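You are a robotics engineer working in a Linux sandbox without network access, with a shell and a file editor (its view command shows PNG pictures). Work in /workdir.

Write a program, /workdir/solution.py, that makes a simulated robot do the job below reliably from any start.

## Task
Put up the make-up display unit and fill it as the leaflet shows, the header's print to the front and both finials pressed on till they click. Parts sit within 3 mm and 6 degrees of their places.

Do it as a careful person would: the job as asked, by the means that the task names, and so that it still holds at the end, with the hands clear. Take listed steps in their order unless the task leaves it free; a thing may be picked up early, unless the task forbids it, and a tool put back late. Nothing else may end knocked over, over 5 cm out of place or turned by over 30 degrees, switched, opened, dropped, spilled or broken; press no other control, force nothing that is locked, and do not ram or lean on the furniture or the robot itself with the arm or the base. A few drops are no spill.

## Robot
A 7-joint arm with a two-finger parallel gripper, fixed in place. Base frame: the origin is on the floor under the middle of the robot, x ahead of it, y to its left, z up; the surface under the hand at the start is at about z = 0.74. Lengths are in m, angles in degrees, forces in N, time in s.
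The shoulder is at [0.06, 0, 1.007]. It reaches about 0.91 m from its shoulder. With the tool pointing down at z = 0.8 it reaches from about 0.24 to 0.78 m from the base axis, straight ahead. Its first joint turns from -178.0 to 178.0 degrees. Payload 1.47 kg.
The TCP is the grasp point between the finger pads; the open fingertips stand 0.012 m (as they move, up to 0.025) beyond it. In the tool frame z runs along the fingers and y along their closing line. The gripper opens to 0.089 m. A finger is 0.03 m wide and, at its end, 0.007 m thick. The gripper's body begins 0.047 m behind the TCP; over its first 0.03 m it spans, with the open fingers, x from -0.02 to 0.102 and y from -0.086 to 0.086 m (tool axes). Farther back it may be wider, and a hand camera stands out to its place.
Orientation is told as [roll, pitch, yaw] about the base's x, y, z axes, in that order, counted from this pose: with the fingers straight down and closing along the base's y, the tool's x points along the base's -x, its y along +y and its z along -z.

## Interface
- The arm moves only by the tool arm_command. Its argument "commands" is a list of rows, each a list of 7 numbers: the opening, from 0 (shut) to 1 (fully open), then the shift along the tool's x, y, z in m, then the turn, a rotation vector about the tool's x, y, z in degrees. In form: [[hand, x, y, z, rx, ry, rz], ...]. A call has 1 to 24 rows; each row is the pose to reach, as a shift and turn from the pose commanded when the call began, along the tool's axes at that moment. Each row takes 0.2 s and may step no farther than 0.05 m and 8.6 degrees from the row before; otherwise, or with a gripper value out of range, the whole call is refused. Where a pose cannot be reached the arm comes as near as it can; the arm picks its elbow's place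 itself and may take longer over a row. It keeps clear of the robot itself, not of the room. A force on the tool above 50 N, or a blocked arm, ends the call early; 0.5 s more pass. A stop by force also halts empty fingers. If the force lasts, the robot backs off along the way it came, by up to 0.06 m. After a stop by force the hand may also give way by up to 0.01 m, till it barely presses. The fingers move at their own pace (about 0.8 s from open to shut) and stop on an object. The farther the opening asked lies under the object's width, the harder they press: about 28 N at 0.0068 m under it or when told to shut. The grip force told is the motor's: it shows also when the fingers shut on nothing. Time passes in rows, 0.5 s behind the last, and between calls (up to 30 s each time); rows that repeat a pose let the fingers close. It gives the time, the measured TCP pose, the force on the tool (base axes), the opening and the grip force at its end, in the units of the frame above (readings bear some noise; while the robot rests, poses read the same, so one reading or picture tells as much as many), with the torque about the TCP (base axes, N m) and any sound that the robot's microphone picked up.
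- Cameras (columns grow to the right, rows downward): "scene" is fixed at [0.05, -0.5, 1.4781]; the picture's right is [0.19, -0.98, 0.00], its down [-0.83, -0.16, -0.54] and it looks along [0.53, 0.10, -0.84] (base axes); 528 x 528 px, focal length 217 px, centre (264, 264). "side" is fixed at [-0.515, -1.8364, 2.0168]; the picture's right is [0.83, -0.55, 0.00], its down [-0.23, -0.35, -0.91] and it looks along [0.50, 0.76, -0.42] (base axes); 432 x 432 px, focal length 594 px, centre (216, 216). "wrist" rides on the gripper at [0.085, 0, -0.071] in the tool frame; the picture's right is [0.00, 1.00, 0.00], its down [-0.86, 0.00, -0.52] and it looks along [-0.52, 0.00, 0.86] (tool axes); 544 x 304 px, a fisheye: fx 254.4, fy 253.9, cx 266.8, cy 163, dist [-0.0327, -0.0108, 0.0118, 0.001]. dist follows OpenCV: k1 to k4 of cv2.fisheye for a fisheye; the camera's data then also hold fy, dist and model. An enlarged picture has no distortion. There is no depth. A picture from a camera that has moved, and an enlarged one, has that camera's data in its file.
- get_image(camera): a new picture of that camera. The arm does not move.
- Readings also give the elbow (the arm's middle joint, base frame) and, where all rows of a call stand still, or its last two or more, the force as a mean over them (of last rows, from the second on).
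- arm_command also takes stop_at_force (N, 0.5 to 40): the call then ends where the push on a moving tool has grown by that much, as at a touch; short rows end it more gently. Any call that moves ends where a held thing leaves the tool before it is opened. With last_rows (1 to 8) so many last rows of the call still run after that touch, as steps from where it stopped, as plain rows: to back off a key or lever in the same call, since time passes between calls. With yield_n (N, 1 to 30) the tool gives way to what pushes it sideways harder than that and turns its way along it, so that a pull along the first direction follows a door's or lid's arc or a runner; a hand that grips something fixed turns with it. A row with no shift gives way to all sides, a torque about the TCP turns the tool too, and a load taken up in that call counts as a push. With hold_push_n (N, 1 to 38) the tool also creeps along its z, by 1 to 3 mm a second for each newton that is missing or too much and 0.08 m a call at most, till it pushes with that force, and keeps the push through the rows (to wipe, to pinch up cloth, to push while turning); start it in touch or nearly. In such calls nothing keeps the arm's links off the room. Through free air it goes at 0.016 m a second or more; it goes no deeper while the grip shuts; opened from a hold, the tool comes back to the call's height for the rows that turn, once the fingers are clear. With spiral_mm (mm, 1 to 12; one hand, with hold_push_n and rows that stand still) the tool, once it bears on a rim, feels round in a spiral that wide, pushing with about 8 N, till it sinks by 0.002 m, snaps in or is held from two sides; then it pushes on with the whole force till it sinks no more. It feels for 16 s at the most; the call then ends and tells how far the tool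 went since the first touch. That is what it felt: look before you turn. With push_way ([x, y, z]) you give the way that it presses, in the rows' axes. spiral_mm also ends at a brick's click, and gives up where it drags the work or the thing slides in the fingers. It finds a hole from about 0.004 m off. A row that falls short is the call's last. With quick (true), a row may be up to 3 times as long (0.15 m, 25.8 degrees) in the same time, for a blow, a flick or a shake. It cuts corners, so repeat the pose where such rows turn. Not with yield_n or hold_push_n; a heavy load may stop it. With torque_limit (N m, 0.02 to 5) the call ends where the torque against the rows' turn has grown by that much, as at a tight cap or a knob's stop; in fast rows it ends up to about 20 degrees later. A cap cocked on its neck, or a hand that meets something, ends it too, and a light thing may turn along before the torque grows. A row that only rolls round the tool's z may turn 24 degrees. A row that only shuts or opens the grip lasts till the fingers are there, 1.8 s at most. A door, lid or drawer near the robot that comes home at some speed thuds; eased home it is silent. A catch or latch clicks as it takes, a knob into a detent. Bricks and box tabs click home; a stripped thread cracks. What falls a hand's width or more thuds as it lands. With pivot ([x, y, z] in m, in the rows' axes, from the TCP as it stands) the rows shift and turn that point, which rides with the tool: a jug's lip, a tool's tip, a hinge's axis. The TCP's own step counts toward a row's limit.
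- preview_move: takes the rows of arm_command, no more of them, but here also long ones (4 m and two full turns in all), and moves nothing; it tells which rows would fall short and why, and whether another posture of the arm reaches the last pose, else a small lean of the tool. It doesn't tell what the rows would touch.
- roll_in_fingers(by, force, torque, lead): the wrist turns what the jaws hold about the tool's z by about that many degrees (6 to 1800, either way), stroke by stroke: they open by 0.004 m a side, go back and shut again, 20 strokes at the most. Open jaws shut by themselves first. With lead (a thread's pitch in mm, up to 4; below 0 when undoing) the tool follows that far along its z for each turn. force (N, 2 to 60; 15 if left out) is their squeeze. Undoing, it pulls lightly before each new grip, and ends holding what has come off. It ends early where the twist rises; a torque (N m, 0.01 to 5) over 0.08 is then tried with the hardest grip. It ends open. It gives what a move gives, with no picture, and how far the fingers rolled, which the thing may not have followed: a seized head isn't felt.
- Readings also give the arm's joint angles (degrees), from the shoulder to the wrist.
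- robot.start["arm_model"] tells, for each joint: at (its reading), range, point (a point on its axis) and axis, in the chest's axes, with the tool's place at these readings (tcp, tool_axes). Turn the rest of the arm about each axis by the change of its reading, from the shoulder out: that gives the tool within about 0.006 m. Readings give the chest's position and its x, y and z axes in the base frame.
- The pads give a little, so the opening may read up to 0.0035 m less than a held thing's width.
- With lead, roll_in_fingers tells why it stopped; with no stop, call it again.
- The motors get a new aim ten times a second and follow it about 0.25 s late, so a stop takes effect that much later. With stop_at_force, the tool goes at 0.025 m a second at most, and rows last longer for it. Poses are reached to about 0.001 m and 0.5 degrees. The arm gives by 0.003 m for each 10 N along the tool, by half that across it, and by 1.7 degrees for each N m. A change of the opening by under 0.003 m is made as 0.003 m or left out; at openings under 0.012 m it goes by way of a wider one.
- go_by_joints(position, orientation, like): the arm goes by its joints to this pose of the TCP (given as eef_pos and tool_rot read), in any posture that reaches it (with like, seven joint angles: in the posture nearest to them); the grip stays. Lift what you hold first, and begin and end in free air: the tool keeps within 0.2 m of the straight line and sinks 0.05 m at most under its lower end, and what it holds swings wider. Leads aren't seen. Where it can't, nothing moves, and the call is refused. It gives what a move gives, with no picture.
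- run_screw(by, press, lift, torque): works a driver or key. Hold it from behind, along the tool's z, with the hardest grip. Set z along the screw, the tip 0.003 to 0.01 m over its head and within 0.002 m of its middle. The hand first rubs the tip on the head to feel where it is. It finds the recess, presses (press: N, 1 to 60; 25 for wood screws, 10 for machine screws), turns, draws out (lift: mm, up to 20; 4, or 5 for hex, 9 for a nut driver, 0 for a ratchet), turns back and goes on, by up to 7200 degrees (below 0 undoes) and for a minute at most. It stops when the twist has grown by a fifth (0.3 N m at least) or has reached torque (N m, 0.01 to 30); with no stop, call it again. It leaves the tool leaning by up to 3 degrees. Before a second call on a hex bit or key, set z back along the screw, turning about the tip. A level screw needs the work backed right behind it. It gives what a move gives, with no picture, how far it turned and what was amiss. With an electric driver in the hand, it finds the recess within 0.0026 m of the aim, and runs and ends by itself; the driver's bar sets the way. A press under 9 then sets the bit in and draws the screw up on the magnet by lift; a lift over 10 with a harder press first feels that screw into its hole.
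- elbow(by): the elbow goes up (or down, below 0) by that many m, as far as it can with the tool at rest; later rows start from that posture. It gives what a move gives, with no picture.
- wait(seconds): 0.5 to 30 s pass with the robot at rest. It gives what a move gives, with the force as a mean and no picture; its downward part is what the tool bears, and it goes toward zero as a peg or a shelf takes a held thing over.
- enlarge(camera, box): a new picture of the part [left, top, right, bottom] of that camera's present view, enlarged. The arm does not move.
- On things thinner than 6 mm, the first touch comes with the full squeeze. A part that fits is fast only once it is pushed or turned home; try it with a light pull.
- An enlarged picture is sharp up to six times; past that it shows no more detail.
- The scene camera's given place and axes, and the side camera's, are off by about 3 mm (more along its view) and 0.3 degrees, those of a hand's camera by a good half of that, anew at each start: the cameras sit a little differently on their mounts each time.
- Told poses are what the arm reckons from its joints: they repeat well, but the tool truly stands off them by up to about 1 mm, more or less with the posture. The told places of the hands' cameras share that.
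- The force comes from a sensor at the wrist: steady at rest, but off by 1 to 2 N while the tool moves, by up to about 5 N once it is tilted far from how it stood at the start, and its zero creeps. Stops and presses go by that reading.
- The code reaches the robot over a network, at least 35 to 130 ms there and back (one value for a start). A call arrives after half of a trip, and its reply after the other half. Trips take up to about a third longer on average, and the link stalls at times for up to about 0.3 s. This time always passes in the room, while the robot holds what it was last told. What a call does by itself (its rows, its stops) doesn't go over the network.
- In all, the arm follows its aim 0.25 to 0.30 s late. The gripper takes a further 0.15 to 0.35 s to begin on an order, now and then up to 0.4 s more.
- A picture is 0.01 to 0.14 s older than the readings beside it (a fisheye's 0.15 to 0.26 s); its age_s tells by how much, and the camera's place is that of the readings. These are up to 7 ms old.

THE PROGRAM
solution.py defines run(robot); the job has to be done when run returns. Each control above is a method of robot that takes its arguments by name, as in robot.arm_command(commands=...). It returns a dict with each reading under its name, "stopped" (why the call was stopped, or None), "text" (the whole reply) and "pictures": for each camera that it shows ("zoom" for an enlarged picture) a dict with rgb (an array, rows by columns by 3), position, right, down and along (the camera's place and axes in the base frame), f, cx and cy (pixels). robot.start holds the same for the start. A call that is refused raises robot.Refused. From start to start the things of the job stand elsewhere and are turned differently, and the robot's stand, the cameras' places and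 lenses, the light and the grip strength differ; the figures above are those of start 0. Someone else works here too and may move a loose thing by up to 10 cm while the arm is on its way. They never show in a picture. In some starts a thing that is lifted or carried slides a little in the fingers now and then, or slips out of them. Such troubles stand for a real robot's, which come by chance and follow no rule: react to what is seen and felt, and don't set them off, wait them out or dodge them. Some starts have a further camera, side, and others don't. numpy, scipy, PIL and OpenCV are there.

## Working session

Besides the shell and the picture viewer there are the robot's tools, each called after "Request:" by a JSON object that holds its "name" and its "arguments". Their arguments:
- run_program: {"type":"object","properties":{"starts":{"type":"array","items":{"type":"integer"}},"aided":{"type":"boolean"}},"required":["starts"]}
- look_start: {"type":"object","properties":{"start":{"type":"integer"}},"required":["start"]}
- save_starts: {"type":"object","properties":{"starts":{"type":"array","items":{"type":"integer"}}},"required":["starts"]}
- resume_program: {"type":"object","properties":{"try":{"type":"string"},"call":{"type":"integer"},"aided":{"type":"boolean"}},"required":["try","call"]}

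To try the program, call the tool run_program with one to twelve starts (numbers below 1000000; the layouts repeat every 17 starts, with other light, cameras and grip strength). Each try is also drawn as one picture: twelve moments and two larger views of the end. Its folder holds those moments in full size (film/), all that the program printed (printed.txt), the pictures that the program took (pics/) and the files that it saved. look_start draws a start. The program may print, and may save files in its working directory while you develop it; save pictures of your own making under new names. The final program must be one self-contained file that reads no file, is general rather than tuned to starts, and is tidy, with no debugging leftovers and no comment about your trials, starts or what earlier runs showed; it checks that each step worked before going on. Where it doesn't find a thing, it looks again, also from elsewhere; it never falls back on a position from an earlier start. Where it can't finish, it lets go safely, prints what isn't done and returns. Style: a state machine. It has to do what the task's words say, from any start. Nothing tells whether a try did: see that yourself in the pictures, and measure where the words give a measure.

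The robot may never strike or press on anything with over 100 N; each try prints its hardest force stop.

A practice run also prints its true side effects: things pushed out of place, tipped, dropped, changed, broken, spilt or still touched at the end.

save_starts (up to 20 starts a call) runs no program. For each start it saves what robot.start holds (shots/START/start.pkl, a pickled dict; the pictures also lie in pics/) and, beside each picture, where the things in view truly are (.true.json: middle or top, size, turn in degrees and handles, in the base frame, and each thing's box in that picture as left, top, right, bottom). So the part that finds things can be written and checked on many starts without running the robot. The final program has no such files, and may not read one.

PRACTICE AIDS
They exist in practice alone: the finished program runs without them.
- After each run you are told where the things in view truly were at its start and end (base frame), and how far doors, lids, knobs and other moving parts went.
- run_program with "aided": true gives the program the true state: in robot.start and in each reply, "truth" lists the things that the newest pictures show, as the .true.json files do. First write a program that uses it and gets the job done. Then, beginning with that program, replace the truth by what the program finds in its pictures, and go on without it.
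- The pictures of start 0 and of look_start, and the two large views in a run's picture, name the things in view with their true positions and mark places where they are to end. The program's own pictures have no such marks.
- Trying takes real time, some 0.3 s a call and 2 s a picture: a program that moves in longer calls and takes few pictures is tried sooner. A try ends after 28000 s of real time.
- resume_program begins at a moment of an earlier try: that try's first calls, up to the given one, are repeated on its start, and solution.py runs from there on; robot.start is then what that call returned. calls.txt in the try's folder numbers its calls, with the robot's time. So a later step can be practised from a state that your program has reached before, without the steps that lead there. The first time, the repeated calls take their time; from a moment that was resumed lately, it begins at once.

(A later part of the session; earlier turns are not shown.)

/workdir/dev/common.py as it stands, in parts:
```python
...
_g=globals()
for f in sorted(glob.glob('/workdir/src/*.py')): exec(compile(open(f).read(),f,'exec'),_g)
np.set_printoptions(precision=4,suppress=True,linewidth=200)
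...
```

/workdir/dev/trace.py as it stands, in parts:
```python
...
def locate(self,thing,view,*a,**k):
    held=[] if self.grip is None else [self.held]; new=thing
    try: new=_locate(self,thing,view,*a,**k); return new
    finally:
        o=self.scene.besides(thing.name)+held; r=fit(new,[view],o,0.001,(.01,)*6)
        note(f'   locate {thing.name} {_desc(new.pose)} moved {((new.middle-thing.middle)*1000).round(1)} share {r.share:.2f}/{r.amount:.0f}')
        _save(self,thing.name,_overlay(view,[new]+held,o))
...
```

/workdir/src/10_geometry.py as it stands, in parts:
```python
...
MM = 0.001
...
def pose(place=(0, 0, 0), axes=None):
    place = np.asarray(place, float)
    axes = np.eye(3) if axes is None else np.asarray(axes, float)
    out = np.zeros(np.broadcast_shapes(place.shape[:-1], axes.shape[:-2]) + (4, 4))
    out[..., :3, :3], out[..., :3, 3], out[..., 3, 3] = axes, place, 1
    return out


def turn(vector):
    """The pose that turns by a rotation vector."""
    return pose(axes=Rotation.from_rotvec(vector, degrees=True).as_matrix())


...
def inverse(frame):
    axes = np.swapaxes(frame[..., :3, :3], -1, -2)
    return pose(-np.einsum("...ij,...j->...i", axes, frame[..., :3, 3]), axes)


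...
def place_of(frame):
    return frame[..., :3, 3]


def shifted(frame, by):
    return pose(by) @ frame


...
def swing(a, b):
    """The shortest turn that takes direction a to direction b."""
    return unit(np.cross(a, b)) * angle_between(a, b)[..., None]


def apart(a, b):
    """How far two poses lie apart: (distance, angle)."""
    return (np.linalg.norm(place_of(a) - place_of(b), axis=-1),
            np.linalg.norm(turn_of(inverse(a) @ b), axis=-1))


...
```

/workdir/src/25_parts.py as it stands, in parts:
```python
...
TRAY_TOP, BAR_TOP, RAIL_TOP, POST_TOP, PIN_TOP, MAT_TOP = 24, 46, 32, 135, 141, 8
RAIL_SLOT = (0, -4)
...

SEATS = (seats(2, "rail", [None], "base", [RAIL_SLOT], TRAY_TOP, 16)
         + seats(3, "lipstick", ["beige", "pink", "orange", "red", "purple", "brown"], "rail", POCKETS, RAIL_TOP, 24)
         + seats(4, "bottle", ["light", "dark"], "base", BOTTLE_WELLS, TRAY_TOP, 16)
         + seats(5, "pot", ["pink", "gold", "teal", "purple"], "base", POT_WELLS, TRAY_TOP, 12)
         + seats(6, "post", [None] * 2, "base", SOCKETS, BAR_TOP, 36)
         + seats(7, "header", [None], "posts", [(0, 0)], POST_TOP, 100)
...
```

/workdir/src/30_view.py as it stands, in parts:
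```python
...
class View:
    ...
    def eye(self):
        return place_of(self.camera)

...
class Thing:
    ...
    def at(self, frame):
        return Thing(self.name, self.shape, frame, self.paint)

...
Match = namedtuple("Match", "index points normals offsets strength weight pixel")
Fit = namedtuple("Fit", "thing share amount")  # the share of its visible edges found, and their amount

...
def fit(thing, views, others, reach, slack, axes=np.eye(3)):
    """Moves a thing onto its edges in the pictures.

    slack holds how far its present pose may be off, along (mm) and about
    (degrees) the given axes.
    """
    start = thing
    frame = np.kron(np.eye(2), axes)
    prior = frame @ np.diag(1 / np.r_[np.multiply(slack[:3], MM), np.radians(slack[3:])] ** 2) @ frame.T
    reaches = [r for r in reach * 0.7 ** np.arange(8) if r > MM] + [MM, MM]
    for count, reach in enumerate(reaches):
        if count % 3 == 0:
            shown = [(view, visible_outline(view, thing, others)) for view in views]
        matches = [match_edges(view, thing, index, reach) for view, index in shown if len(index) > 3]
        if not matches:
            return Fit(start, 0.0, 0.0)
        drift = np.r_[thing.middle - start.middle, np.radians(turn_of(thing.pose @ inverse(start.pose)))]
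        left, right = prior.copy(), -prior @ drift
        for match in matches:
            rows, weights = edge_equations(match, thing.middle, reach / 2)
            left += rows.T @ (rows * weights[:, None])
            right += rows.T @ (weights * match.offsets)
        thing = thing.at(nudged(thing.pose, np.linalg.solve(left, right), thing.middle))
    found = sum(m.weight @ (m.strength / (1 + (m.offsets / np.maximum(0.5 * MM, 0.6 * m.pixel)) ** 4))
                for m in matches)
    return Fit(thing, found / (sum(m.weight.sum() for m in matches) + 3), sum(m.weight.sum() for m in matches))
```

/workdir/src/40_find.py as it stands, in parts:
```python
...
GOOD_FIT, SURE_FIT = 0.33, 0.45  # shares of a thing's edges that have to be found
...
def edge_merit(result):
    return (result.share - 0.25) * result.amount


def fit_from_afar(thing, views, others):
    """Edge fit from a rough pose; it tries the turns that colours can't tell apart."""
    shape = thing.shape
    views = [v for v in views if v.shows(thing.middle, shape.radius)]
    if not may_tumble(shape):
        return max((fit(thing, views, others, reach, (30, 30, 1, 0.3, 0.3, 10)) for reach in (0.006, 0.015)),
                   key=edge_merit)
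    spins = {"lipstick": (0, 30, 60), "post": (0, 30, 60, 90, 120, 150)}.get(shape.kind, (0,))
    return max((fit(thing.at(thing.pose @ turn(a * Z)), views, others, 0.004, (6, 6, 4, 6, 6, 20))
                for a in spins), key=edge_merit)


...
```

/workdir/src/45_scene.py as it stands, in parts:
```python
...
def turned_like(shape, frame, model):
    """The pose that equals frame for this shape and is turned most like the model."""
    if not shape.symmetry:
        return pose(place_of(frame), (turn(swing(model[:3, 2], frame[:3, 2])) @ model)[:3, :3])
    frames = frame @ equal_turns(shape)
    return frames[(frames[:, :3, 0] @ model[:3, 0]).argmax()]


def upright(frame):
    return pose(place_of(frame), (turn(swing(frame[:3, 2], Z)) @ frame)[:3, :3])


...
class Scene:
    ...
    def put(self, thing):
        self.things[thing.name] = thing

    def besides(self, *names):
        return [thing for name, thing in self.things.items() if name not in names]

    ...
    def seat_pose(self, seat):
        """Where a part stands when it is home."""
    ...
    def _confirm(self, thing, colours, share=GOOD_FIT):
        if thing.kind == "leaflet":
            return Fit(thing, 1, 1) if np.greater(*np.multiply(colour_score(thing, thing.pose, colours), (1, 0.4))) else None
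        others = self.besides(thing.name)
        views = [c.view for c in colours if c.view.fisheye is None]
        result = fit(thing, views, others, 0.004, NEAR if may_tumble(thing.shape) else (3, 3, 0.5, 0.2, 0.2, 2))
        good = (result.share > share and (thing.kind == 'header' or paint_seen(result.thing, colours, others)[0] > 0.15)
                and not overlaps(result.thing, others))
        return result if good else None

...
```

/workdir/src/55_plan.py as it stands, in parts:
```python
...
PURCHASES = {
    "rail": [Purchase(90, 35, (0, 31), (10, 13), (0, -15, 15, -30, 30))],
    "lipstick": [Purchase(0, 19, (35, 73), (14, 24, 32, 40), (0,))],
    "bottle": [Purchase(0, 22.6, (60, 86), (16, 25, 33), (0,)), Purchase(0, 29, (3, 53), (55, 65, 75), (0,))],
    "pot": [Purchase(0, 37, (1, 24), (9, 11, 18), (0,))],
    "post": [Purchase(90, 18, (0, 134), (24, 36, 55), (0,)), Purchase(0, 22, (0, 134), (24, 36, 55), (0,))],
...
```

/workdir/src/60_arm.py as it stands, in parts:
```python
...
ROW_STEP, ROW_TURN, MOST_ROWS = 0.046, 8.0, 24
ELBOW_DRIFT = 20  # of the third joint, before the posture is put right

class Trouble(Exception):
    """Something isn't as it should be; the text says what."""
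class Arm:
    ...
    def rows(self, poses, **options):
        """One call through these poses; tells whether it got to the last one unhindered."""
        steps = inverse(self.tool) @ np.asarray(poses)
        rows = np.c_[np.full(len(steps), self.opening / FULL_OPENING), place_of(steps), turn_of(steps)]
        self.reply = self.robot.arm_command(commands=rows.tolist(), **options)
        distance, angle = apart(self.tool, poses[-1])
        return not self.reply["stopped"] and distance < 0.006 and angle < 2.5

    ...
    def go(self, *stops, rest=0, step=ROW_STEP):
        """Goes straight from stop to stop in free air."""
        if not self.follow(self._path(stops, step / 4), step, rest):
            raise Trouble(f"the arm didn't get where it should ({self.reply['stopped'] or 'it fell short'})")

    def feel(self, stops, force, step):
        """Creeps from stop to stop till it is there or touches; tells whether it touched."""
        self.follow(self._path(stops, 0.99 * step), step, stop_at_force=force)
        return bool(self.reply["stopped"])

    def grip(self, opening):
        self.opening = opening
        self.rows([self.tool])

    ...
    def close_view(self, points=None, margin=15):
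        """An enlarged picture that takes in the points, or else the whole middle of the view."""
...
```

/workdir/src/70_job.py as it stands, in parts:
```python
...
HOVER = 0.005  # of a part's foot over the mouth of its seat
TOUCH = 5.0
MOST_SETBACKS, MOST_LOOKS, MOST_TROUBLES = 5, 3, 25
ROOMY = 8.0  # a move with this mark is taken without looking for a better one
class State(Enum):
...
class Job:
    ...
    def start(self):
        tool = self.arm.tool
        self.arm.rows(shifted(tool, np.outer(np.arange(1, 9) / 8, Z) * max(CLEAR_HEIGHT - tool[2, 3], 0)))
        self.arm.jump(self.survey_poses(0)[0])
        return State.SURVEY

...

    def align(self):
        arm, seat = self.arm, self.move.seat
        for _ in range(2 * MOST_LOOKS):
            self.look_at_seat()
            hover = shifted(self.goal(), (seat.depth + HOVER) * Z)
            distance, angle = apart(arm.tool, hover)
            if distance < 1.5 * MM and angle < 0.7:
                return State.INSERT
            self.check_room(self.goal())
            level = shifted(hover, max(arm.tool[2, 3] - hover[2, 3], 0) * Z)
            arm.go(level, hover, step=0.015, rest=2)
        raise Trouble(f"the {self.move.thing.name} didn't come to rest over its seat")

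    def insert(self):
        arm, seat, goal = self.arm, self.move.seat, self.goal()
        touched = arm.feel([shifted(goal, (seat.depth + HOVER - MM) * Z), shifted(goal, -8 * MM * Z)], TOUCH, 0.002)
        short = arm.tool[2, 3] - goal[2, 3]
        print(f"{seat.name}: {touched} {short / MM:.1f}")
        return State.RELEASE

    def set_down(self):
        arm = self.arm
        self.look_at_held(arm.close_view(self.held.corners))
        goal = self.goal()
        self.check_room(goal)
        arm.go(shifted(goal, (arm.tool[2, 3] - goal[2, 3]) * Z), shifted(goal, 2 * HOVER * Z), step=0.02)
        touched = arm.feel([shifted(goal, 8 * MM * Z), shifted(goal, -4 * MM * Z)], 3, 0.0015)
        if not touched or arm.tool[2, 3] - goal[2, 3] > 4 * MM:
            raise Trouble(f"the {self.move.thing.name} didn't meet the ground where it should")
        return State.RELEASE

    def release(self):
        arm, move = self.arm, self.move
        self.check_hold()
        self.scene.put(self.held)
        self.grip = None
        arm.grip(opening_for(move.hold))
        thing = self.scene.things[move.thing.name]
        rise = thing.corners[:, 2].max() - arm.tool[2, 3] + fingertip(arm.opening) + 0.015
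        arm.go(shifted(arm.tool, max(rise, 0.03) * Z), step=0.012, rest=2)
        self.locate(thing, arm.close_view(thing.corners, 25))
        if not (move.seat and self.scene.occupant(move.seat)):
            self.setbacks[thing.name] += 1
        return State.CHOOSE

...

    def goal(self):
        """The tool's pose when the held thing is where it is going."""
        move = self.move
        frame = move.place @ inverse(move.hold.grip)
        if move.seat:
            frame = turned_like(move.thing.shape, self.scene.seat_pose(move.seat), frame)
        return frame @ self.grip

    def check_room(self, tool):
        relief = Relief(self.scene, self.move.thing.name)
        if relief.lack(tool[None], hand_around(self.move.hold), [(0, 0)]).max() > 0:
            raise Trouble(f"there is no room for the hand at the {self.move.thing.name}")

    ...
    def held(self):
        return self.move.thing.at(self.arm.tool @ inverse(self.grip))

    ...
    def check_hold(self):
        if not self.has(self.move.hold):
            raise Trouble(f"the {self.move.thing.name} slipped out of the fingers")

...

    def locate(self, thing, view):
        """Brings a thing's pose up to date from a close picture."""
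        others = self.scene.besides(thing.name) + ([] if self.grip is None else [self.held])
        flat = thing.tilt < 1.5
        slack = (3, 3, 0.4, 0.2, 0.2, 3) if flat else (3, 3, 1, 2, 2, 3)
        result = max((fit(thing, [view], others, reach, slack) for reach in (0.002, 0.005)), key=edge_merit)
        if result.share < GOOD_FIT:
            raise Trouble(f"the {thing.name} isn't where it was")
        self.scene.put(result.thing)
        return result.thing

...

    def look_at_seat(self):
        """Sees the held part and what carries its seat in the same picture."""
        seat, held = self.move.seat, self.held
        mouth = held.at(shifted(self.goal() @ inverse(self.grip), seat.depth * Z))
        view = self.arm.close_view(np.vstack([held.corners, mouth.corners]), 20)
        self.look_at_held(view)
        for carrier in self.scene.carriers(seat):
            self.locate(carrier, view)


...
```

```bash
cd /workdir; cat > lg.sh <<'E'
#!/bin/sh
# usage: lg.sh run from to  (call numbers)
awk -v a=$2 -v b=$3 '/^#/{n=substr($1,2)+0} n>=a&&n<=b' /workdir/runs/$1/log.txt | grep -v -e get_image -e enlarge | sed "s/'last': //; s/arm_command //; s/joints allow a turn about the tool's z of: \[[^]]*\]//; s/stop=None//; s/mean force/mF/" | cut -c1-${4:-260}
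E
chmod +x lg.sh; grep -n -e "^==" -e TROUBLE runs/012_start0/log.txt | awk '/insert|TROUBLE|survey/' | cut -c1-90 | tr '\n' ';'; echo; ./lg.sh 012_start0 44 72
```

```text
4:== survey after #2 ;100:== insert after #63 rail;131:== insert after #80 rail;162:== insert after #97 rail;193:== insert after #114 rail;224:== insert after #131 rail;255:== insert after #148 light bottle;287:== insert after #166 light bottle;319:== insert after #184 light bottle;351:== insert after #202 light bottle;372:!! TROUBLE the arm didn't get where it should (stopped in row 4: the held thing left t;374:== survey after #214 ;454:== insert after #259 dark bottle;488:== insert after #279 dark bottle;520:== insert after #297 dark bottle;556:== insert after #317 dark bottle;588:== insert after #335 dark bottle;618:== insert after #351 pink pot;650:== insert after #369 gold pot;682:== insert after #387 teal pot;713:== insert after #404 purple pot;746:== insert after #423 left post;787:== insert after #446 left post;807:!! TROUBLE the fingers didn't close on the left post;809:== survey after #458 ;877:!! TROUBLE the fingers didn't close on the left post;879:== survey after #497 ;948:!! TROUBLE the fingers didn't close on the left post;950:== survey after #537 ;1043:== insert after #591 right post;
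#44 {'n': 11, [1.0, 0.0003, -0.0003, -0.0002, -0.1483, 0.0262, -69.9961]} -> t51.5 p[0.5477, -0.1188, 0.9298] r[0.0, 0.2, -83.7] F[-0.3, -0.2, -0.3] w0.0888 q[-37, 9, 25, 113, -4, 59, -107]  | mF: [-0.28, -0.16, -0.2] 
#46 elbow {'by': 0.2} -> t52.6 p[0.5477, -0.1188, 0.9299] r[0.0, 0.2, -83.8] F[-0.3, -0.2, -0.3] w0.0888 q[-37, 9, 25, 113, -4, 59, -107]  | out of reach, approached as far as the arm can: row 1
#47 {'n': 4, [1.0, 0.0002, -0.0, -0.0901, 0.0002, -0.2, -0.0961]} -> t54.0 p[0.5473, -0.1191, 1.0205] r[0.1, -0.1, -83.7] F[-0.3, 0.0, -0.2] w0.0888 q[-37, 5, 24, 103, -2, 73, -108]  | mF: [-0.56, 0.03, 0.38] 
   mount [ 1.01 -0.23 -1.01] [ 0.1  -0.08 -0.11] cpu 25 missing []
     base [ 548.9 -119.3  739.7] tilt 0.1 yaw -90.5
     leaflet [756.5 -97.2 740.3] tilt 34.6 yaw -104.4
     first mat [506.1 194.6 739.4] tilt 0.5 yaw -99.7
     second mat [ 554.8 -413.1  739.9] tilt 0.3 yaw -89.4
     header [ 651.1 -410.9  748.2] tilt 0.0 yaw -89.4
     left post [ 577.9 -312.2  748. ] tilt 0.1 yaw -90.7
     right post [ 581. -512.  748.] tilt 0.1 yaw -89.3
     rail [617.6 316.9 747.7] tilt 5.0 yaw 65.6
     pink pot [ 431.2 -375.4  745.4] tilt 18.7 yaw -107.6
     gold pot [ 484.8 -291.8  747.9] tilt 0.0 yaw 122.1
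     teal pot [ 398.5 -493.4  739.9] tilt 0.0 yaw 67.9
     purple pot [ 488.9 -379.7  747.9] tilt 0.0 yaw 48.4
     light bottle [ 615.2 -451.7  748. ] tilt 0.0 yaw 17.4
     dark bottle [ 542.2 -397.7  748. ] tilt 0.0 yaw 86.4
     pink lipstick [586.1 185.4 748. ] tilt 0.0 yaw -9.5
     orange lipstick [518.4 306.9 748. ] tilt 0.0 yaw -53.8
     red lipstick [538.9 210.3 748. ] tilt 0.0 yaw 134.6
     purple lipstick [463.3 143.3 748. ] tilt 0.0 yaw 49.8
     beige lipstick [443.9 258.5 747.9] tilt 0.0 yaw 32.4
     brown lipstick [593.6 111.4 748. ] tilt 0.0 yaw -134.7
     left finial [475.2  78.9 747.9] tilt 0.0 yaw -150.1
     right finial [404.3  99.4 747.9] tilt 0.0 yaw 12.0
== choose after #48 
   plan rail -> rail mark 11.5 lean 0 w 0.035 grip [ 0.  0. 43.] q7 -32/77 cpu 0.3
== approach after #48 rail
#49 elbow {'by': 0.2} -> t77.1 p[0.5471, -0.1189, 1.02] r[0.0, -0.1, -83.7] F[-0.5, 0.1, -0.2] w0.0888 q[-37, 5, 24, 103, -2, 73, -108]  | out of reach, approached as far as the arm can: row 1
#50 {'n': 14, [0.4944, 0.4302, 0.1172, 0.1758, -0.5421, -4.9417, 30.6311]} -> t80.6 p[0.6158, 0.322, 0.8434] r[2.2, -4.7, -114.2] F[-0.2, -0.1, -0.2] w0.0445 q[13, 47, 28, 74, -26, 68, -21]  | mF: [0.01, 0.37, -0.11] 
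   locate rail [616.5 316.5 747.2] tilt 5.3 yaw 65.7 moved [-1.  -0.3 -0.5] share 0.95/136
== grasp after #52 rail
#53 {'n': 2, [0.4944, 0.0008, -0.0001, 0.0208, 0.5327, -0.3182, 0.0905]} -> t81.8 p[0.6158, 0.3204, 0.8232] r[1.8, -5.0, -114.1] F[-0.3, 0.2, -0.2] w0.0445 q[13, 48, 27, 74, -26, 67, -21]  | 
#54 {'stop_at_force': 5.0, 'n': 8, [0.4944, 0.0034, -0.0, 0.0327, 0.1417, -0.0211, 0.2003]} -> t84.1 p[0.6177, 0.3209, 0.7897] r[1.4, -4.7, -114.6] F[-0.2, 0.1, 0.1] w0.0445 q[14, 51, 26, 75, -27, 63, -20]  | 
#55 {'n': 1, [0.0, -0.0, 0.0, 0.0, 0.0, 0.0, 0.0]} -> t85.3 p[0.6176, 0.321, 0.7899] r[1.4, -4.6, -114.6] F[-0.2, 0.4, 0.3] w0.0347 q[14, 51, 26, 75, -27, 63, -20]  | mF: [-0.18, 0.2, 0.11] 
== carry after #55 rail
#56 {'n': 4, [0.0, -0.002, 0.0006, -0.0249, -0.0, -0.0, 0.0]} -> t86.7 p[0.6174, 0.3204, 0.815] r[1.4, -4.6, -114.6] F[-0.1, 0.0, -1.8] w0.0347 q[13, 49, 27, 74, -26, 66, -21]  | 
#57 {'n': 1, [0.0, -0.0006, 0.0002, -0.008, -0.0, -0.0, 0.0]} -> t87.6 p[0.6174, 0.3202, 0.8224] r[1.4, -4.7, -114.6] F[-0.4, 0.1, -1.8] w0.0347 q[13, 48, 27, 74, -26, 67, -21]  | 
#58 elbow {'by': 0.2} -> t88.8 p[0.6174, 0.3204, 0.8227] r[1.4, -4.7, -114.6] F[-0.2, 0.3, -1.7] w0.0347 q[14, 48, 26, 74, -25, 66, -22]  | out of reach, approached as far as the arm can: row 1
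#59 {'n': 23, [0.0, -0.4295, 0.1166, 0.0343, 6.3838, -0.4511, 155.8666]} -> t94.1 p[0.5446, -0.12, 0.8282] r[0.2, 0.6, 89.4] F[-0.3, 0.0, -1.4] w0.0347 q[-10, 16, -4, 121, 1, 43, 76]  | mF: [-0.24, -0.03, -1.61] 
== align after #60 rail
   held foot shift [0.6  0.34 0.67] turn [0.12 0.05 0.09] share 0.90/106
   locate base [ 547.7 -118.9  739.7] tilt 0.1 yaw -90.3 moved [-1.2  0.4  0. ] share 0.93/131
#62 {'n': 4, [0.0, -0.0011, 0.0005, 0.0161, 0.0819, -0.3415, -0.4194]} -> t95.8 p[0.5446, -0.1182, 0.8125] r[0.3, 0.1, 89.9] F[-0.4, 0.0, -1.7] w0.0347 q[-10, 18, -4, 121, 2, 41, 75]  | mF: [-0.38, -0.01, -1.71] 
   held foot shift [-0.09  0.02  0.08] turn [ 0.   -0.05 -0.  ] share 0.90/106
   locate base [ 547.5 -118.9  739.6] tilt 0.1 yaw -90.3 moved [-0.2  0.  -0.1] share 0.92/112
== insert after #63 rail
#64 {'stop_at_force': 5.0, 'n': 16, [0.0, 0.0008, 0.0005, 0.0295, 0.175, 0.2055, 0.0681]} -> t99.0 p[0.5444, -0.1194, 0.7956] r[-0.2, 0.3, 89.8] F[-0.9, 0.4, 0.6] w0.0347 q[-10, 20, -4, 122, 2, 38, 75] stop=stopped in row 12: the force on the tool changed by a
== release after #64 rail
#65 {'n': 1, [0.4944, 0.0, 0.0, -0.0, 0.0, 0.0, 0.0]} -> t100.2 p[0.5434, -0.1198, 0.7955] r[-0.2, 0.3, 89.8] F[-0.3, 0.1, 0.1] w0.0445 q[-10, 20, -4, 122, 2, 38, 75]  | mF: [-0.35, 0.18, 0.0] 
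#66 {'n': 5, [0.4944, 0.0002, -0.0001, -0.03, -0.0, -0.0, -0.0]} -> t101.8 p[0.544, -0.1199, 0.8255] r[-0.2, 0.3, 89.8] F[-0.3, 0.0, -0.1] w0.0445 q[-10, 17, -4, 121, 2, 42, 75]  | mF: [-0.3, 0.01, -0.09] 
   locate rail [ 544.3 -119.3  752. ] tilt 0.3 yaw 89.8 moved [ 0.1 -0.1 -0.1] share 0.91/136
== choose after #67 rail
   plan rail -> rail mark 11.5 lean 0 w 0.035 grip [ 0.  0. 43.] q7 76/76 cpu 0.2
== approach after #67 rail
#68 {'n': 3, [0.4944, -0.0005, 0.0002, -0.0148, 0.1236, -0.3185, 0.0425]} -> t103.5 p[0.5436, -0.1197, 0.8407] r[-0.2, 0.3, 89.8] F[-0.2, 0.3, 0.0] w0.0445 q[-10, 15, -4, 121, 1, 44, 75]  | mF: [-0.34, 0.2, 0.16] 
   locate rail [ 544.4 -119.5  752.1] tilt 0.3 yaw 89.8 moved [ 0.1 -0.2  0. ] share 0.90/136
== grasp after #70 rail
#71 {'n': 2, [0.4944, -0.0003, -0.0004, 0.0211, 0.1221, -0.3479, 0.0477]} -> t104.7 p[0.5442, -0.1192, 0.8194] r[-0.5, -0.3, 89.8] F[-0.2, -0.1, -0.1] w0.0445 q[-10, 17, -4, 122, 3, 41, 74]  | 
#72 {'stop_at_force': 5.0, 'n': 5, [0.4944, 0.0005, 0.0002, 0.0241, -0.1777, 0.2522, 0.0443]} -> t106.3 p[0.5442, -0.1194, 0.7948] r[-0.1, -0.2, 89.8] F[-0.3, 0.0, -0.1] w0.0445 q[-10, 20, -4, 122, 3, 38, 74]  | 
```

```bash
cd /workdir; ls -l --time-style=full-iso runs/012_start0/dbg | awk '{print $7,$9}' | sed -n '2p;$p'; ls -l --time-style=full-iso runs/012_start0/solution.py runs/012_start0/film.png | awk '{print $7,$9}'; ./lg.sh 012_start0 423 458 330; grep -A40 "^== survey after #458" runs/012_start0/log.txt >/dev/null; awk '/== survey after #458/{f=1} f&&/post/{print} /== survey after #497/{exit}' runs/012_start0/log.txt; grep -o "q\[[^]]*\]" runs/012_start0/log.txt | awk -F, '{print $3+0}' | sort -n | sed -n '1p;$p'
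```

```text
04:48:29.554909958 0000_start.pkl
05:01:37.949997276 survey5.pk
00:00:00.000000000 runs/012_start0/film.png
04:48:28.944018101 runs/012_start0/solution.py
   held foot shift [-0.03 -0.05  0.05] turn [0.04 0.02 0.02] share 0.89/103
   locate base [ 548.  -119.7  739. ] tilt 0.1 yaw -90.2 moved [0.1 0.1 0. ] share 0.85/77
== insert after #423 left post
#424 {'stop_at_force': 5.0, 'n': 24, [0.0, 0.0, -0.001, 0.0449, 0.0809, -0.1689, 0.1101]} -> t500.7 p[0.6164, -0.0143, 0.8823] r[0.3, 0.0, -179.9] F[-0.5, -0.2, 0.9] w0.0221 q[-28, 24, 31, 103, -15, 56, 8] stop=stopped in row 23: the force on the tool changed by as much as was asked; the commanded pose now lies on the row's line
== release after #424 left post
#425 {'n': 1, [0.3483, 0.0, 0.0, 0.0, 0.0, 0.0, 0.0]} -> t501.7 p[0.6164, -0.0143, 0.8823] r[0.3, 0.0, -179.9] F[-0.3, -0.2, 0.5] w0.0312 q[-28, 24, 31, 103, -15, 56, 8]  | mF: [-0.3, -0.26, 0.52] 
#426 {'n': 7, [0.3483, 0.0, 0.0003, -0.05, 0.0, -0.0, 0.0]} -> t503.7 p[0.6168, -0.0138, 0.9326] r[0.4, -0.4, 180.0] F[-0.1, -0.3, 0.3] w0.0312 q[-28, 21, 31, 99, -12, 64, 7]  | mF: [-0.19, -0.32, 0.4] 
   locate left post [616.4 -15.3 751.8] tilt 0.2 yaw -89.8 moved [-0.3 -0.3  0. ] share 0.92/124
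== choose after #427 left post
   plan left post -> left post mark 13.1 lean 0 w 0.022 grip [  0.   0. 130.] q7 -2/-1 cpu 0.7
== approach after #427 left post
#428 elbow {'by': 0.2} -> t505.5 p[0.6168, -0.0138, 0.9326] r[0.4, -0.4, 180.0] F[-0.1, -0.3, 0.4] w0.0312 q[-28, 21, 31, 99, -12, 64, 7]  | out of reach, approached as far as the arm can: row 1
#429 {'n': 3, [0.3483, -0.0008, 0.0012, -0.0048, 0.313, 0.5645, -0.1849]} -> t506.7 p[0.6157, -0.0149, 0.9369] r[0.2, 0.4, -180.0] F[-0.2, -0.1, 0.5] w0.0312 q[-29, 20, 31, 100, -12, 63, 6]  | mF: [-0.26, -0.16, 0.44] 
   locate left post [616.7 -15.2 751.7] tilt 0.2 yaw -90.2 moved [ 0.3  0.1 -0. ] share 0.92/124
== grasp after #431 left post
#432 {'n': 1, [0.3483, 0.0006, -0.0, 0.0076, 0.1038, -0.2546, 0.1568]} -> t507.8 p[0.6158, -0.015, 0.9291] r[0.2, 0.3, -180.0] F[0.0, -0.3, 0.8] w0.0312 q[-28, 20, 31, 100, -12, 62, 7]  | 
#433 {'stop_at_force': 5.0, 'n': 10, [0.3483, 0.0004, -0.0002, 0.0474, 0.104, -0.1546, 0.157]} -> t510.4 p[0.6171, -0.0152, 0.8822] r[-0.2, -0.3, 179.5] F[0.0, -0.4, 0.6] w0.0312 q[-27, 24, 30, 103, -14, 57, 8]  | 
#434 {'n': 1, [0.0, 0.0, 0.0, 0.0, 0.0, 0.0, 0.0]} -> t511.7 p[0.6171, -0.0151, 0.8823] r[-0.1, -0.3, 179.5] F[-0.1, -0.5, 0.6] w0.0221 q[-27, 24, 30, 103, -14, 57, 8]  | mF: [-0.05, -0.42, 0.66] 
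== carry after #434 left post
#435 {'n': 4, [0.0, -0.0001, -0.0, -0.025, -0.0, 0.0, 0.0]} -> t513.1 p[0.6171, -0.0149, 0.9077] r[-0.2, -0.2, 179.5] F[-0.1, -0.2, -0.1] w0.0221 q[-28, 22, 30, 101, -12, 60, 7]  | 
#436 {'n': 1, [0.0, -0.0001, -0.0001, -0.0197, -0.0, 0.0, 0.0]} -> t514.0 p[0.6172, -0.0148, 0.9269] r[-0.2, -0.1, 179.6] F[0.0, -0.2, -0.2] w0.0221 q[-28, 21, 30, 100, -12, 63, 7]  | 
#437 elbow {'by': 0.2} -> t515.0 p[0.6167, -0.0146, 0.9264] r[-0.1, 0.0, 179.6] F[0.0, -0.3, 0.0] w0.0221 q[-28, 21, 30, 100, -12, 62, 7]  | out of reach, approached as far as the arm can: row 1
#438 {'n': 3, [0.0, 0.0004, 0.0002, -0.0009, -0.1008, -0.4457, -0.202]} -> t516.2 p[0.6167, -0.0151, 0.9275] r[-0.1, -0.5, -179.9] F[-0.4, -0.2, 0.0] w0.0221 q[-28, 21, 30, 99, -12, 63, 6]  | mF: [-0.32, -0.23, 0.03] 
== align after #439 left post
   held foot shift [-0.01  0.15  0.09] turn [0.13 0.12 0.03] share 0.90/103
   locate base [ 548.  -119.7  738.9] tilt 0.1 yaw -90.4 moved [ 0.  -0.1 -0.1] share 0.85/81
#441 {'n': 3, [0.0, 0.001, -0.0004, 0.0071, -0.2296, -0.0615, 0.4432]} -> t517.7 p[0.6184, -0.0148, 0.9206] r[-0.1, -0.5, 179.6] F[-0.2, -0.4, 0.0] w0.0221 q[-27, 22, 30, 99, -12, 63, 7]  | mF: [-0.05, -0.33, -0.05] 
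   held foot shift [1.38 0.01 0.76] turn [ 0.    1.06 -0.02] share 0.90/103
   locate base [ 547.8 -120.   738.9] tilt 0.0 yaw -90.3 moved [-0.2 -0.3  0. ] share 0.84/73
#443 {'n': 3, [0.0, 0.0001, 0.0002, -0.0007, -0.2389, -1.1195, -0.066]} -> t519.1 p[0.6186, -0.0152, 0.9215] r[0.5, -1.7, 179.5] F[-0.3, -0.2, -0.1] w0.0221 q[-26, 23, 30, 97, -13, 65, 8]  | mF: [-0.2, -0.18, -0.02] 
   held foot shift [-1.47  0.01 -0.45] turn [ 0.01 -0.94 -0.01] share 0.91/103
   locate base [ 547.6 -119.6  738.9] tilt 0.1 yaw -90.4 moved [-0.2  0.4 -0. ] share 0.85/79
#445 {'n': 3, [0.0, -0.0008, -0.0006, 0.0006, 0.3546, 1.0161, -0.0861]} -> t520.5 p[0.617, -0.0144, 0.9204] r[0.3, -0.7, 179.5] F[-0.2, -0.4, 0.1] w0.0221 q[-27, 22, 30, 99, -12, 63, 7]  | mF: [-0.22, -0.33, 0.03] 
   held foot shift [-0.04 -0.05 -0.19] turn [ 0.02 -0.11 -0.01] share 0.88/103
   locate base [ 548.  -119.8  738.9] tilt 0.1 yaw -90.4 moved [ 0.4 -0.3 -0. ] share 0.86/77
== insert after #446 left post
#447 {'stop_at_force': 5.0, 'n': 24, [0.0, 0.0015, 0.0003, 0.0449, 0.1392, 0.124, -0.0821]} -> t522.8 p[0.6183, -0.0143, 0.9134] r[0.3, -0.7, 179.5] F[-0.4, 0.1, 0.6] w0.0221 q[-27, 23, 29, 99, -13, 62, 8] stop=stopped in row 8: the force on the tool changed by as much as was asked; the commanded pose now lies on the row's line,
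== release after #447 left post
#448 {'n': 1, [0.3483, 0.0, 0.0, 0.0, 0.0, 0.0, 0.0]} -> t524.0 p[0.6183, -0.0143, 0.9134] r[0.3, -0.7, 179.5] F[-0.2, -0.1, 0.4] w0.0312 q[-27, 23, 29, 99, -13, 62, 8]  | mF: [-0.24, -0.09, 0.34] 
#449 {'n': 7, [0.3483, -0.0006, 0.0003, -0.0499, 0.0, 0.0, 0.0]} -> t526.0 p[0.6182, -0.0149, 0.9634] r[-0.2, -0.7, 179.5] F[0.0, 0.0, 0.3] w0.0312 q[-27, 20, 30, 95, -10, 69, 6]  | mF: [-0.07, -0.01, 0.3] 
   locate left post [616.6 -15.2 782.6] tilt 0.2 yaw -89.3 moved [-0.2 -0.1 -0.2] share 0.66/147
== choose after #450 left post
   plan left post -> left post mark 13.1 lean 0 w 0.022 grip [  0.   0. 130.] q7 -2/-1 cpu 0.7
== approach after #450 left post
#451 elbow {'by': 0.2} -> t527.8 p[0.6181, -0.0149, 0.9632] r[-0.2, -0.7, 179.5] F[0.0, 0.0, 0.2] w0.0312 q[-27, 20, 30, 95, -10, 69, 6]  | out of reach, approached as far as the arm can: row 1
#452 {'n': 3, [0.3483, -0.0012, -0.0001, -0.005, -0.3403, 0.5347, -1.1759]} -> t529.0 p[0.6171, -0.0148, 0.968] r[0.2, -0.1, -179.4] F[-0.2, -0.6, 0.4] w0.0312 q[-27, 19, 30, 95, -10, 69, 5]  | mF: [-0.25, -0.49, 0.47] 
   locate left post [617.1 -15.4 782.3] tilt 0.3 yaw -86.8 moved [ 0.7 -0.2 -0.3] share 0.62/145
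== grasp after #454 left post
#455 {'n': 1, [0.3483, 0.0006, 0.0003, 0.0081, 0.1133, -0.1556, -2.5785]} -> t530.1 p[0.6177, -0.015, 0.9598] r[0.2, -0.1, -176.7] F[-0.2, -0.1, 0.5] w0.0312 q[-27, 20, 30, 96, -11, 67, 2]  | 
#456 {'stop_at_force': 5.0, 'n': 10, [0.3483, 0.0001, 0.0, 0.0475, 0.1218, -0.1622, 0.1215]} -> t532.7 p[0.6176, -0.0153, 0.9122] r[0.3, -0.1, -176.7] F[-0.1, -0.2, 0.6] w0.0312 q[-27, 22, 29, 101, -12, 61, 3]  | 
#457 {'n': 1, [0.0, 0.0, 0.0, 0.0, 0.0, 0.0, 0.0]} -> t534.1 p[0.6179, -0.0153, 0.9138] r[0.3, -0.4, -176.7] F[0.0, 0.0, 3.1] w0.0061 q[-26, 22, 29, 100, -12, 62, 3]  | mF: [-0.14, -0.12, 1.89] 
#458 {'n': 1, [0.3483, 0.0, 0.0, 0.0, 0.0, 0.0, 0.0]} -> t535.4 p[0.6175, -0.0155, 0.9122] r[0.3, -0.5, -176.7] F[-0.1, -0.1, 0.5] w0.0307 q[-26, 22, 29, 100, -12, 61, 3]  | mF: [-0.09, -0.13, 1.56] 
!! TROUBLE the fingers didn't close on the left post
== recover after #458 left post
== survey after #458 
     right post [ 580.9 -512.   748. ] tilt 0.1 yaw -90.4
     left post [617.2 -14.5 782.1] tilt 0.1 yaw -90.4
   plan left post -> left post mark 13.1 lean 0 w 0.022 grip [  0.   0. 130.] q7 -1/-1 cpu 0.7
== approach after #490 left post
   locate left post [617.2 -15.  781.9] tilt 0.3 yaw -91.9 moved [ 0.1 -0.3 -0.2] share 0.60/145
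== grasp after #493 left post
!! TROUBLE the fingers didn't close on the left post
== recover after #497 left post
-9
64
```

```bash
cd /workdir; python3 - <<'E'
def sub(p,*pairs):
    p='/workdir/src/'+p; s=open(p).read()
    for a,b in zip(pairs[::2],pairs[1::2]):
        assert a in s,(p,a); s=s.replace(a,b)
    open(p,'w').write(s)
open('/workdir/dev/ed.py','w').write('''def sub(p,*pairs):
    p='/workdir/'+(p if '/' in p else 'src/'+p); s=open(p).read()
    for a,b in zip(pairs[::2],pairs[1::2]):
        assert a in s,(p,a); s=s.replace(a,b)
    open(p,'w').write(s)
def between(p,a,b,new):
    p='/workdir/'+(p if '/' in p else 'src/'+p); s=open(p).read(); i=s.index(a); j=s.index(b,i) if b else len(s)
    open(p,'w').write(s[:i]+new+s[j:])
''')
exec(open('/workdir/dev/ed.py').read())
sub('25_parts.py','[RAIL_SLOT], TRAY_TOP, 16','[RAIL_SLOT], TRAY_TOP, 11','BOTTLE_WELLS, TRAY_TOP, 16','BOTTLE_WELLS, TRAY_TOP, 11','POT_WELLS, TRAY_TOP, 12','POT_WELLS, TRAY_TOP, 11','BAR_TOP, 36','BAR_TOP, 33')
sub('55_plan.py','(9, 11, 18)','(10, 12, 18)','(0, 31), (10, 13)','(0, 31), (13, 18)')
sub('60_arm.py','ELBOW_DRIFT = 20','ELBOW_DRIFT = 35')
sub('30_view.py','''Fit = namedtuple("Fit", "thing share amount")  # the share of its visible edges found, and their amount''',
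'''# The share of a thing's visible edges that was found, the same in the worst direction, and their amount.
Fit = namedtuple("Fit", "thing share weakest amount")''','Fit(start, 0.0, 0.0)','Fit(start, 0.0, 0.0, 0.0)')
between('30_view.py','    found = sum(m.weight @',None,'''    _, _, normals, offsets, strength, weight, pixel = (np.concatenate(column) for column in zip(*matches))
    found = weight * strength / (1 + (offsets / np.maximum(0.5 * MM, 0.6 * pixel)) ** 4)
    share = found.sum() / (weight.sum() + 3)
    borne, shown = ((normals.T * w) @ normals + 3 * part * np.eye(3) for w, part in ((found, share), (weight, 1)))
    return Fit(thing, share, np.linalg.eigvals(np.linalg.solve(shown, borne)).real.min(), weight.sum())
''')
sub('40_find.py','return (result.share - 0.25) * result.amount','return ((result.share + result.weakest) / 2 - 0.22) * result.amount')
sub('45_scene.py','Fit(thing, 1, 1)','Fit(thing, 1, 1, 1)','good = (result.share > share and','good = (result.share > share and result.weakest > 0.6 * share and')
between('70_job.py','    def align(self):','    def set_down(self):','''    def align(self):
        arm, seat = self.arm, self.move.seat
        for _ in range(2 * MOST_LOOKS):
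            self.look_at_seat()
            hover = shifted(self.goal(), (seat.depth + HOVER) * Z)
            distance, angle = apart(self.held.pose, hover @ inverse(self.grip))
            if distance < 1.5 * MM and angle < 0.7:
                return State.INSERT
            self.check_room(self.goal())
            arm.go(shifted(hover, max(arm.tool[2, 3] - hover[2, 3], HOVER) * Z), hover, step=0.012, rest=2)
        raise Trouble(f"the {self.move.thing.name} didn't come to rest over its seat")

    def insert(self):
        arm, seat, goal = self.arm, self.move.seat, self.goal()
        arm.feel([shifted(goal, (seat.depth + HOVER - MM) * Z), shifted(goal, -12 * MM * Z)], TOUCH, 0.002)
        print(f"{seat.name}: {(arm.tool[2, 3] - goal[2, 3]) / MM:.1f}")
        if arm.tool[2, 3] - goal[2, 3] > HOME:
            arm.worm_down(38 if seat.kind == "finial" else 12)
            print(f"  {(arm.tool[2, 3] - goal[2, 3]) / MM:.1f}")
        return State.RELEASE

''')
sub('70_job.py','TOUCH = 5.0\n','TOUCH = 6.0\nHOME = 2 * MM  # how far over its seat\'s floor a part may seem to stop\n',
'''        self.locate(thing, arm.close_view(thing.corners, 25))
        if not (move''','''        self.locate(thing, arm.close_view(thing.corners, 25), [self.seat_pose()] if move.seat else [])
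        if not (move''')
between('70_job.py','    def goal(self):','    def check_room','''    def seat_pose(self):
        move = self.move
        frame = self.scene.seat_pose(move.seat)
        if frame is None:
            raise Trouble(f"what carries the {move.seat.name} isn't in place")
        return turned_like(move.thing.shape, frame, move.place @ inverse(move.hold.grip))

    def goal(self):
        """The tool's pose when the held thing is where it is going. A slight tilt is left as it is."""
        move = self.move
        frame = self.seat_pose() if move.seat else move.place @ inverse(move.hold.grip)
        tilt = swing(frame[:3, 2], self.held.pose[:3, 2])
        if np.linalg.norm(tilt) < 0.6 and apart(frame, self.held.pose)[0] < 0.12:
            frame = pose(place_of(frame), (turn(tilt) @ frame)[:3, :3])
        return frame @ self.grip

''')
between('70_job.py','    def locate(self','    def look_at_seat','''    def locate(self, thing, view, alternatives=()):
        """Brings a thing's pose up to date from a close picture."""
        others = self.scene.besides(thing.name) + ([] if self.grip is None else [self.held])
        results = []
        for frame, reach in product([thing.pose, *alternatives], (0.002, 0.005)):
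            flat = thing.at(frame).tilt < 1.5
            results.append(fit(thing.at(upright(frame) if flat else frame), [view], others, reach,
                               (3, 3, 0.4, 0.2, 0.2, 3) if flat else (3, 3, 1, 2, 2, 3)))
        result = first_or_better(results)
        if not convincing(result):
            raise Trouble(f"the {thing.name} isn't where it was")
        self.scene.put(result.thing)
        return result.thing

    def look_at_held(self, view):
        """Brings the grip up to date: a thing may slide and turn between the pads."""
        self.check_hold()
        thing = self.move.thing.at(view.tool @ inverse(self.grip))
        result = first_or_better([fit(thing, [view], [], reach, (slide, 0.5, slide, 0.5, slide, 0.5), view.tool[:3, :3])
                                  for reach, slide in ((0.002, 0.5), (0.005, 4), (0.012, 10))])
        if convincing(result):
            self.grip = inverse(result.thing.pose) @ view.tool

''')
sub('40_find.py','def fit_from_afar(','''def convincing(result, share=GOOD_FIT):
    return result.share > share and result.weakest > 0.6 * share


def first_or_better(results):
    """The first fit, unless another is clearly better."""
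    best = max(results, key=edge_merit)
    return best if edge_merit(best) > 1.1 * edge_merit(results[0]) + 1 else results[0]


def fit_from_afar(''')
sub('45_scene.py','good = (result.share > share and result.weakest > 0.6 * share and','good = (convincing(result, share) and')
sub('60_arm.py','    def grip(self','''    def worm_down(self, force):
        """Pushes down, feeling round for the hole if it bears on a rim."""
        tool = self.tool
        self.rows([tool] * 4, hold_push_n=force, spiral_mm=3, push_way=(-tool[2, :3]).tolist())

    def grip(self''')
sub('dev/trace.py',"share {r.share:.2f}/{r.amount:.0f}","share {r.share:.2f}/{r.weakest:.2f}/{r.amount:.0f}")
E
./build.sh dev/rec.py dev/trace.py
```

```text
(no output)
```

Request:
{"name": "run_program", "arguments": {"starts": [0], "aided": true}}

```text
start 0: the program ran to its end; ended at 81 s after 81 calls; force stops 0; side effects: none; picture: runs/013_start0/film.png
truly, at the start (base frame, m): tester unit base middle [0.548, -0.119, 0.763], turned -90.0 degrees; lipstick rail middle [0.617, 0.318, 0.764], turned 66.0 degrees; beige tester lipstick middle [0.444, 0.26, 0.785], turned 124.0 degrees; pink tester lipstick middle [0.585, 0.185, 0.785], turned 177.0 degrees; orange tester lipstick middle [0.518, 0.307, 0.785], turned -139.0 degrees; red tester lipstick middle [0.539, 0.21, 0.785], turned -128.0 degrees; purple tester lipstick middle [0.462, 0.144, 0.785], turned 50.0 degrees; brown tester lipstick middle [0.592, 0.112, 0.785], turned 152.0 degrees; pink shadow pot middle [0.425, -0.375, 0.757], turned 96.0 degrees; gold shadow pot middle [0.483, -0.292, 0.76], turned 172.0 degrees; teal shadow pot middle [0.396, -0.493, 0.752], turned -161.0 degrees; purple shadow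 pot middle [0.487, -0.38, 0.76], turned -89.0 degrees; light foundation bottle middle [0.613, -0.452, 0.792], turned 150.0 degrees; dark foundation bottle middle [0.54, -0.398, 0.792], turned 50.0 degrees; grooved post middle [0.576, -0.313, 0.818], turned -89.0 degrees; grooved post middle [0.579, -0.513, 0.818], turned -89.0 degrees
truly, at the end (base frame, m): tester unit base middle [0.548, -0.119, 0.763], turned -90.0 degrees; lipstick rail middle [0.617, 0.318, 0.764], turned 66.0 degrees; beige tester lipstick middle [0.444, 0.26, 0.785], turned 124.0 degrees; pink tester lipstick middle [0.585, 0.185, 0.785], turned 177.0 degrees; orange tester lipstick middle [0.518, 0.307, 0.785], turned -139.0 degrees; red tester lipstick middle [0.539, 0.21, 0.785], turned -128.0 degrees; purple tester lipstick middle [0.462, 0.144, 0.785], turned 50.0 degrees; brown tester lipstick middle [0.592, 0.112, 0.785], turned 152.0 degrees; pink shadow pot middle [0.425, -0.375, 0.757], turned 96.0 degrees; gold shadow pot middle [0.483, -0.292, 0.76], turned 172.0 degrees; teal shadow pot middle [0.396, -0.493, 0.752], turned -161.0 degrees; purple shadow pot middle [0.487, -0.38, 0.76], turned -89.0 degrees; light foundation bottle middle [0.613, -0.452, 0.792], turned 150.0 degrees; dark foundation bottle middle [0.54, -0.398, 0.792], turned 50.0 degrees; grooved post middle [0.576, -0.313, 0.818], turned -89.0 degrees; grooved post middle [0.579, -0.513, 0.818], turned -89.0 degrees
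survey: the arm didn't get where it should (it fell short)
survey: the arm didn't get where it should (it fell short)
survey: the arm didn't get where it should (it fell short)
survey: the arm didn't get where it should (it fell short)
survey: the arm didn't get where it should (it fell short)
survey: the arm didn't get where it should (it fell short)
survey: the arm didn't get where it should (it fell short)
survey: the arm didn't get where it should (it fell short)
survey: the arm didn't get where it should (it fell short)
survey: the arm didn't get where it should (it fell short)
survey: the arm didn't get where it should (it fell short)
survey: the arm didn't get where it should (it fell short)
survey: the arm didn't get where it should (it fell short)
survey: the arm didn't get where it should (it fell short)
survey: the arm didn't get where it should (it fell short)
survey: the arm didn't get where it should (it fell short)
survey: the arm didn't get where it should (it fell short)
survey: the arm didn't get where it should (it fell short)
survey: the arm didn't get where it should (it fell short)
survey: the arm didn't get where it should (it fell short)
survey: the arm didn't get where it should (it fell short)
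survey: the arm didn't get where it should (it fell short)
survey: the arm didn't get where it should (it fell short)
survey: the arm didn't get where it should (it fell short)
survey: the arm didn't get where it should (it fell short)
Not in place: rail, beige lipstick, pink lipstick, orange lipstick, red lipstick, purple lipstick, brown lipstick, light bottle, dark bottle, pink pot, gold pot, teal pot, purple pot, left post, right post, header, left finial, right finial
```

```bash
cd /workdir; ./lg.sh 013_start0 1 33 | sed 's/F\[[^]]*\]//; s/mF: \[[^]]*\]//; s/{.*}//' | head -24; python3 - <<'E'
import pickle,numpy as np
print(pickle.load(open('/workdir/shots/0/start.pkl','rb'))['arm_model'])
E
```

```text
#1  -> t2.2 p[0.4394, -0.1453, 1.0993] r[0.0, 0.0, 0.2]  w0.0888 q[-43, -15, 18, 110, 5, 84, 155]  | 
#2 go_by_joints  -> t7.3 p[0.4449, -0.412, 1.0428] r[-1.5, 36.9, 166.5]  w0.0888 q[-44, -2, -
== survey after #2 
#3  -> t8.6 p[0.4463, -0.4113, 1.0429] r[-1.6, 36.9, 166.5]  w0.0888 q[-44, -2, -10, 118, 37, 42, -64]  |  
#6  -> t11.1 p[0.3915, -0.1944, 1.0434] r[-0.8, 35.5, 171.9]  w0.0888 q[-42, -41, 3, 152, 30, 42, -48]  |  
#9  -> t13.4 p[0.5134, -0.0474, 1.0449] r[0.0, 31.1, 178.5]  w0.0888 q[-38, -29, 28, 140, 29, 38, -26]  |  
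#12  -> t16.2 p[0.3985, 0.1659, 1.0448] r[0.4, 33.8, -173.4]  w0.0888 q[-6, -52, 33, 152, 24, 42, 4]  |  
#15  -> t18.8 p[0.445, 0.4071, 1.044] r[4.9, 36.2, -164.5]  w0.0888 q[-37, -26, 82, 118, 3, 37, 35]  |  
#18 elbow  -> t20.4 p[0.445, 0.4068, 1.0435] r[4.9, 36.2, -164.5]  w0.0888 q[-27, -9, 78, 118, -25, 40, 55]  | out of reach, approached as far as the arm can: row 1
#19  -> t22.7 p[0.6239, 0.4137, 1.0492] r[13.1, 28.6, -163.7]  w0.0888 q[-104, -40, 128, 72, 9, 58, 22]  |  
#22 elbow  -> t24.2 p[0.6239, 0.4137, 1.0499] r[13.1, 28.6, -163.7]  w0.0888 q[-115, -34, 148, 72, -7, 58, 30]  | out of reach, approached as far as the arm can: row 1
#23  -> t26.6 p[0.7155, 0.146, 1.061] r[-5.4, 14.1, -178.3]  w0.0888 q[-147, -32, 146, 67, 23, 72, -1]  |  
#26 elbow  -> t28.0 p[0.7156, 0.1459, 1.0609] r[-5.4, 14.2, -178.2]  w0.0888 q[-154, -30, 158, 67, 15, 70, 2]  | out of reach, approached as far as the arm can: row 1
#27  -> t30.4 p[0.7068, -0.1372, 1.0676] r[1.2, 8.8, 177.3]  w0.0888 q[-168, -40, 135, 55, 29, 85, -21]  |  
#30 elbow  -> t31.8 p[0.7072, -0.1373, 1.068] r[1.2, 8.8, 177.3]  w0.0888 q[-173, -37, 145, 55, 22, 84, -19]  | out of reach, approached as far as the arm can: row 1
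#31  -> t33.6 p[0.6565, -0.3366, 1.0598] r[1.1, 15.7, 172.8]  w0.0888 q[-175, -59, 91, 58, 74, 94, -47]  | out of reach, approached as far as the arm can: row 5 (row 5: joint 1 
!! TROUBLE the arm didn't get where it should (it fell short)
== recover after #31 
== survey after #31 
#32 elbow  -> t34.7 p[0.6571, -0.3361, 1.0596] r[1.0, 15.7, 172.7]  w0.0888 q[-175, -57, 94, 58, 71, 92, -47]  | out of reach, approached as far as the arm can: row 1
#33  -> t35.5 p[0.656, -0.3373, 1.0589] r[1.1, 15.7, 172.7]  w0.0888 q[-175, -59, 91, 58, 74, 94, -47]  | out of reach, approached as far as the arm can: row 1 (row 1: joint 1 at
!! TROUBLE the arm didn't get where it should (it fell short)
== recover after #33 
== survey after #33 
{'at': [-42.66, -15.01, 19.38, 121.38, 5.13, 72.81, 154.38], 'range': [[-175.0, 175.0], [-116.0, 118.0], [-175.0, 175.0], [-3.0, 181.0], [-175.0, 175.0], [-95.0, 178.0], [-175.0, 175.0]], 'point': [[0.06, 0.0, 0.0], [0.06, 0.0, 0.0], [0.0042, 0.0514, 0.283], [0.0512, 0.0318, 0.2958], [0.3703, -0.1121, 0.2688], [0.3703, -0.1121, 0.2688], [0.4391, -0.1448, 0.1718]], 'axis': [[0.0, 0.0, 1.0], [0.6777, 0.7353, 0.0], [-0.1905, 0.1755, 0.9659], [0.4036, 0.9109, -0.086], [0.8632, -0.4102, -0.2944], [0.4291, 0.9033, -0.0004], [0.0009, -0.0009, -1.0]], 'slides': [False, False, False, False, False, False, False], 'tcp': [0.4392, -0.145, 0.022], 'tool_axes': [[-1.0, -0.0037, -0.0009], [-0.0037, 1.0, -0.0009], [0.0009, -0.0009, -1.0]]}
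```

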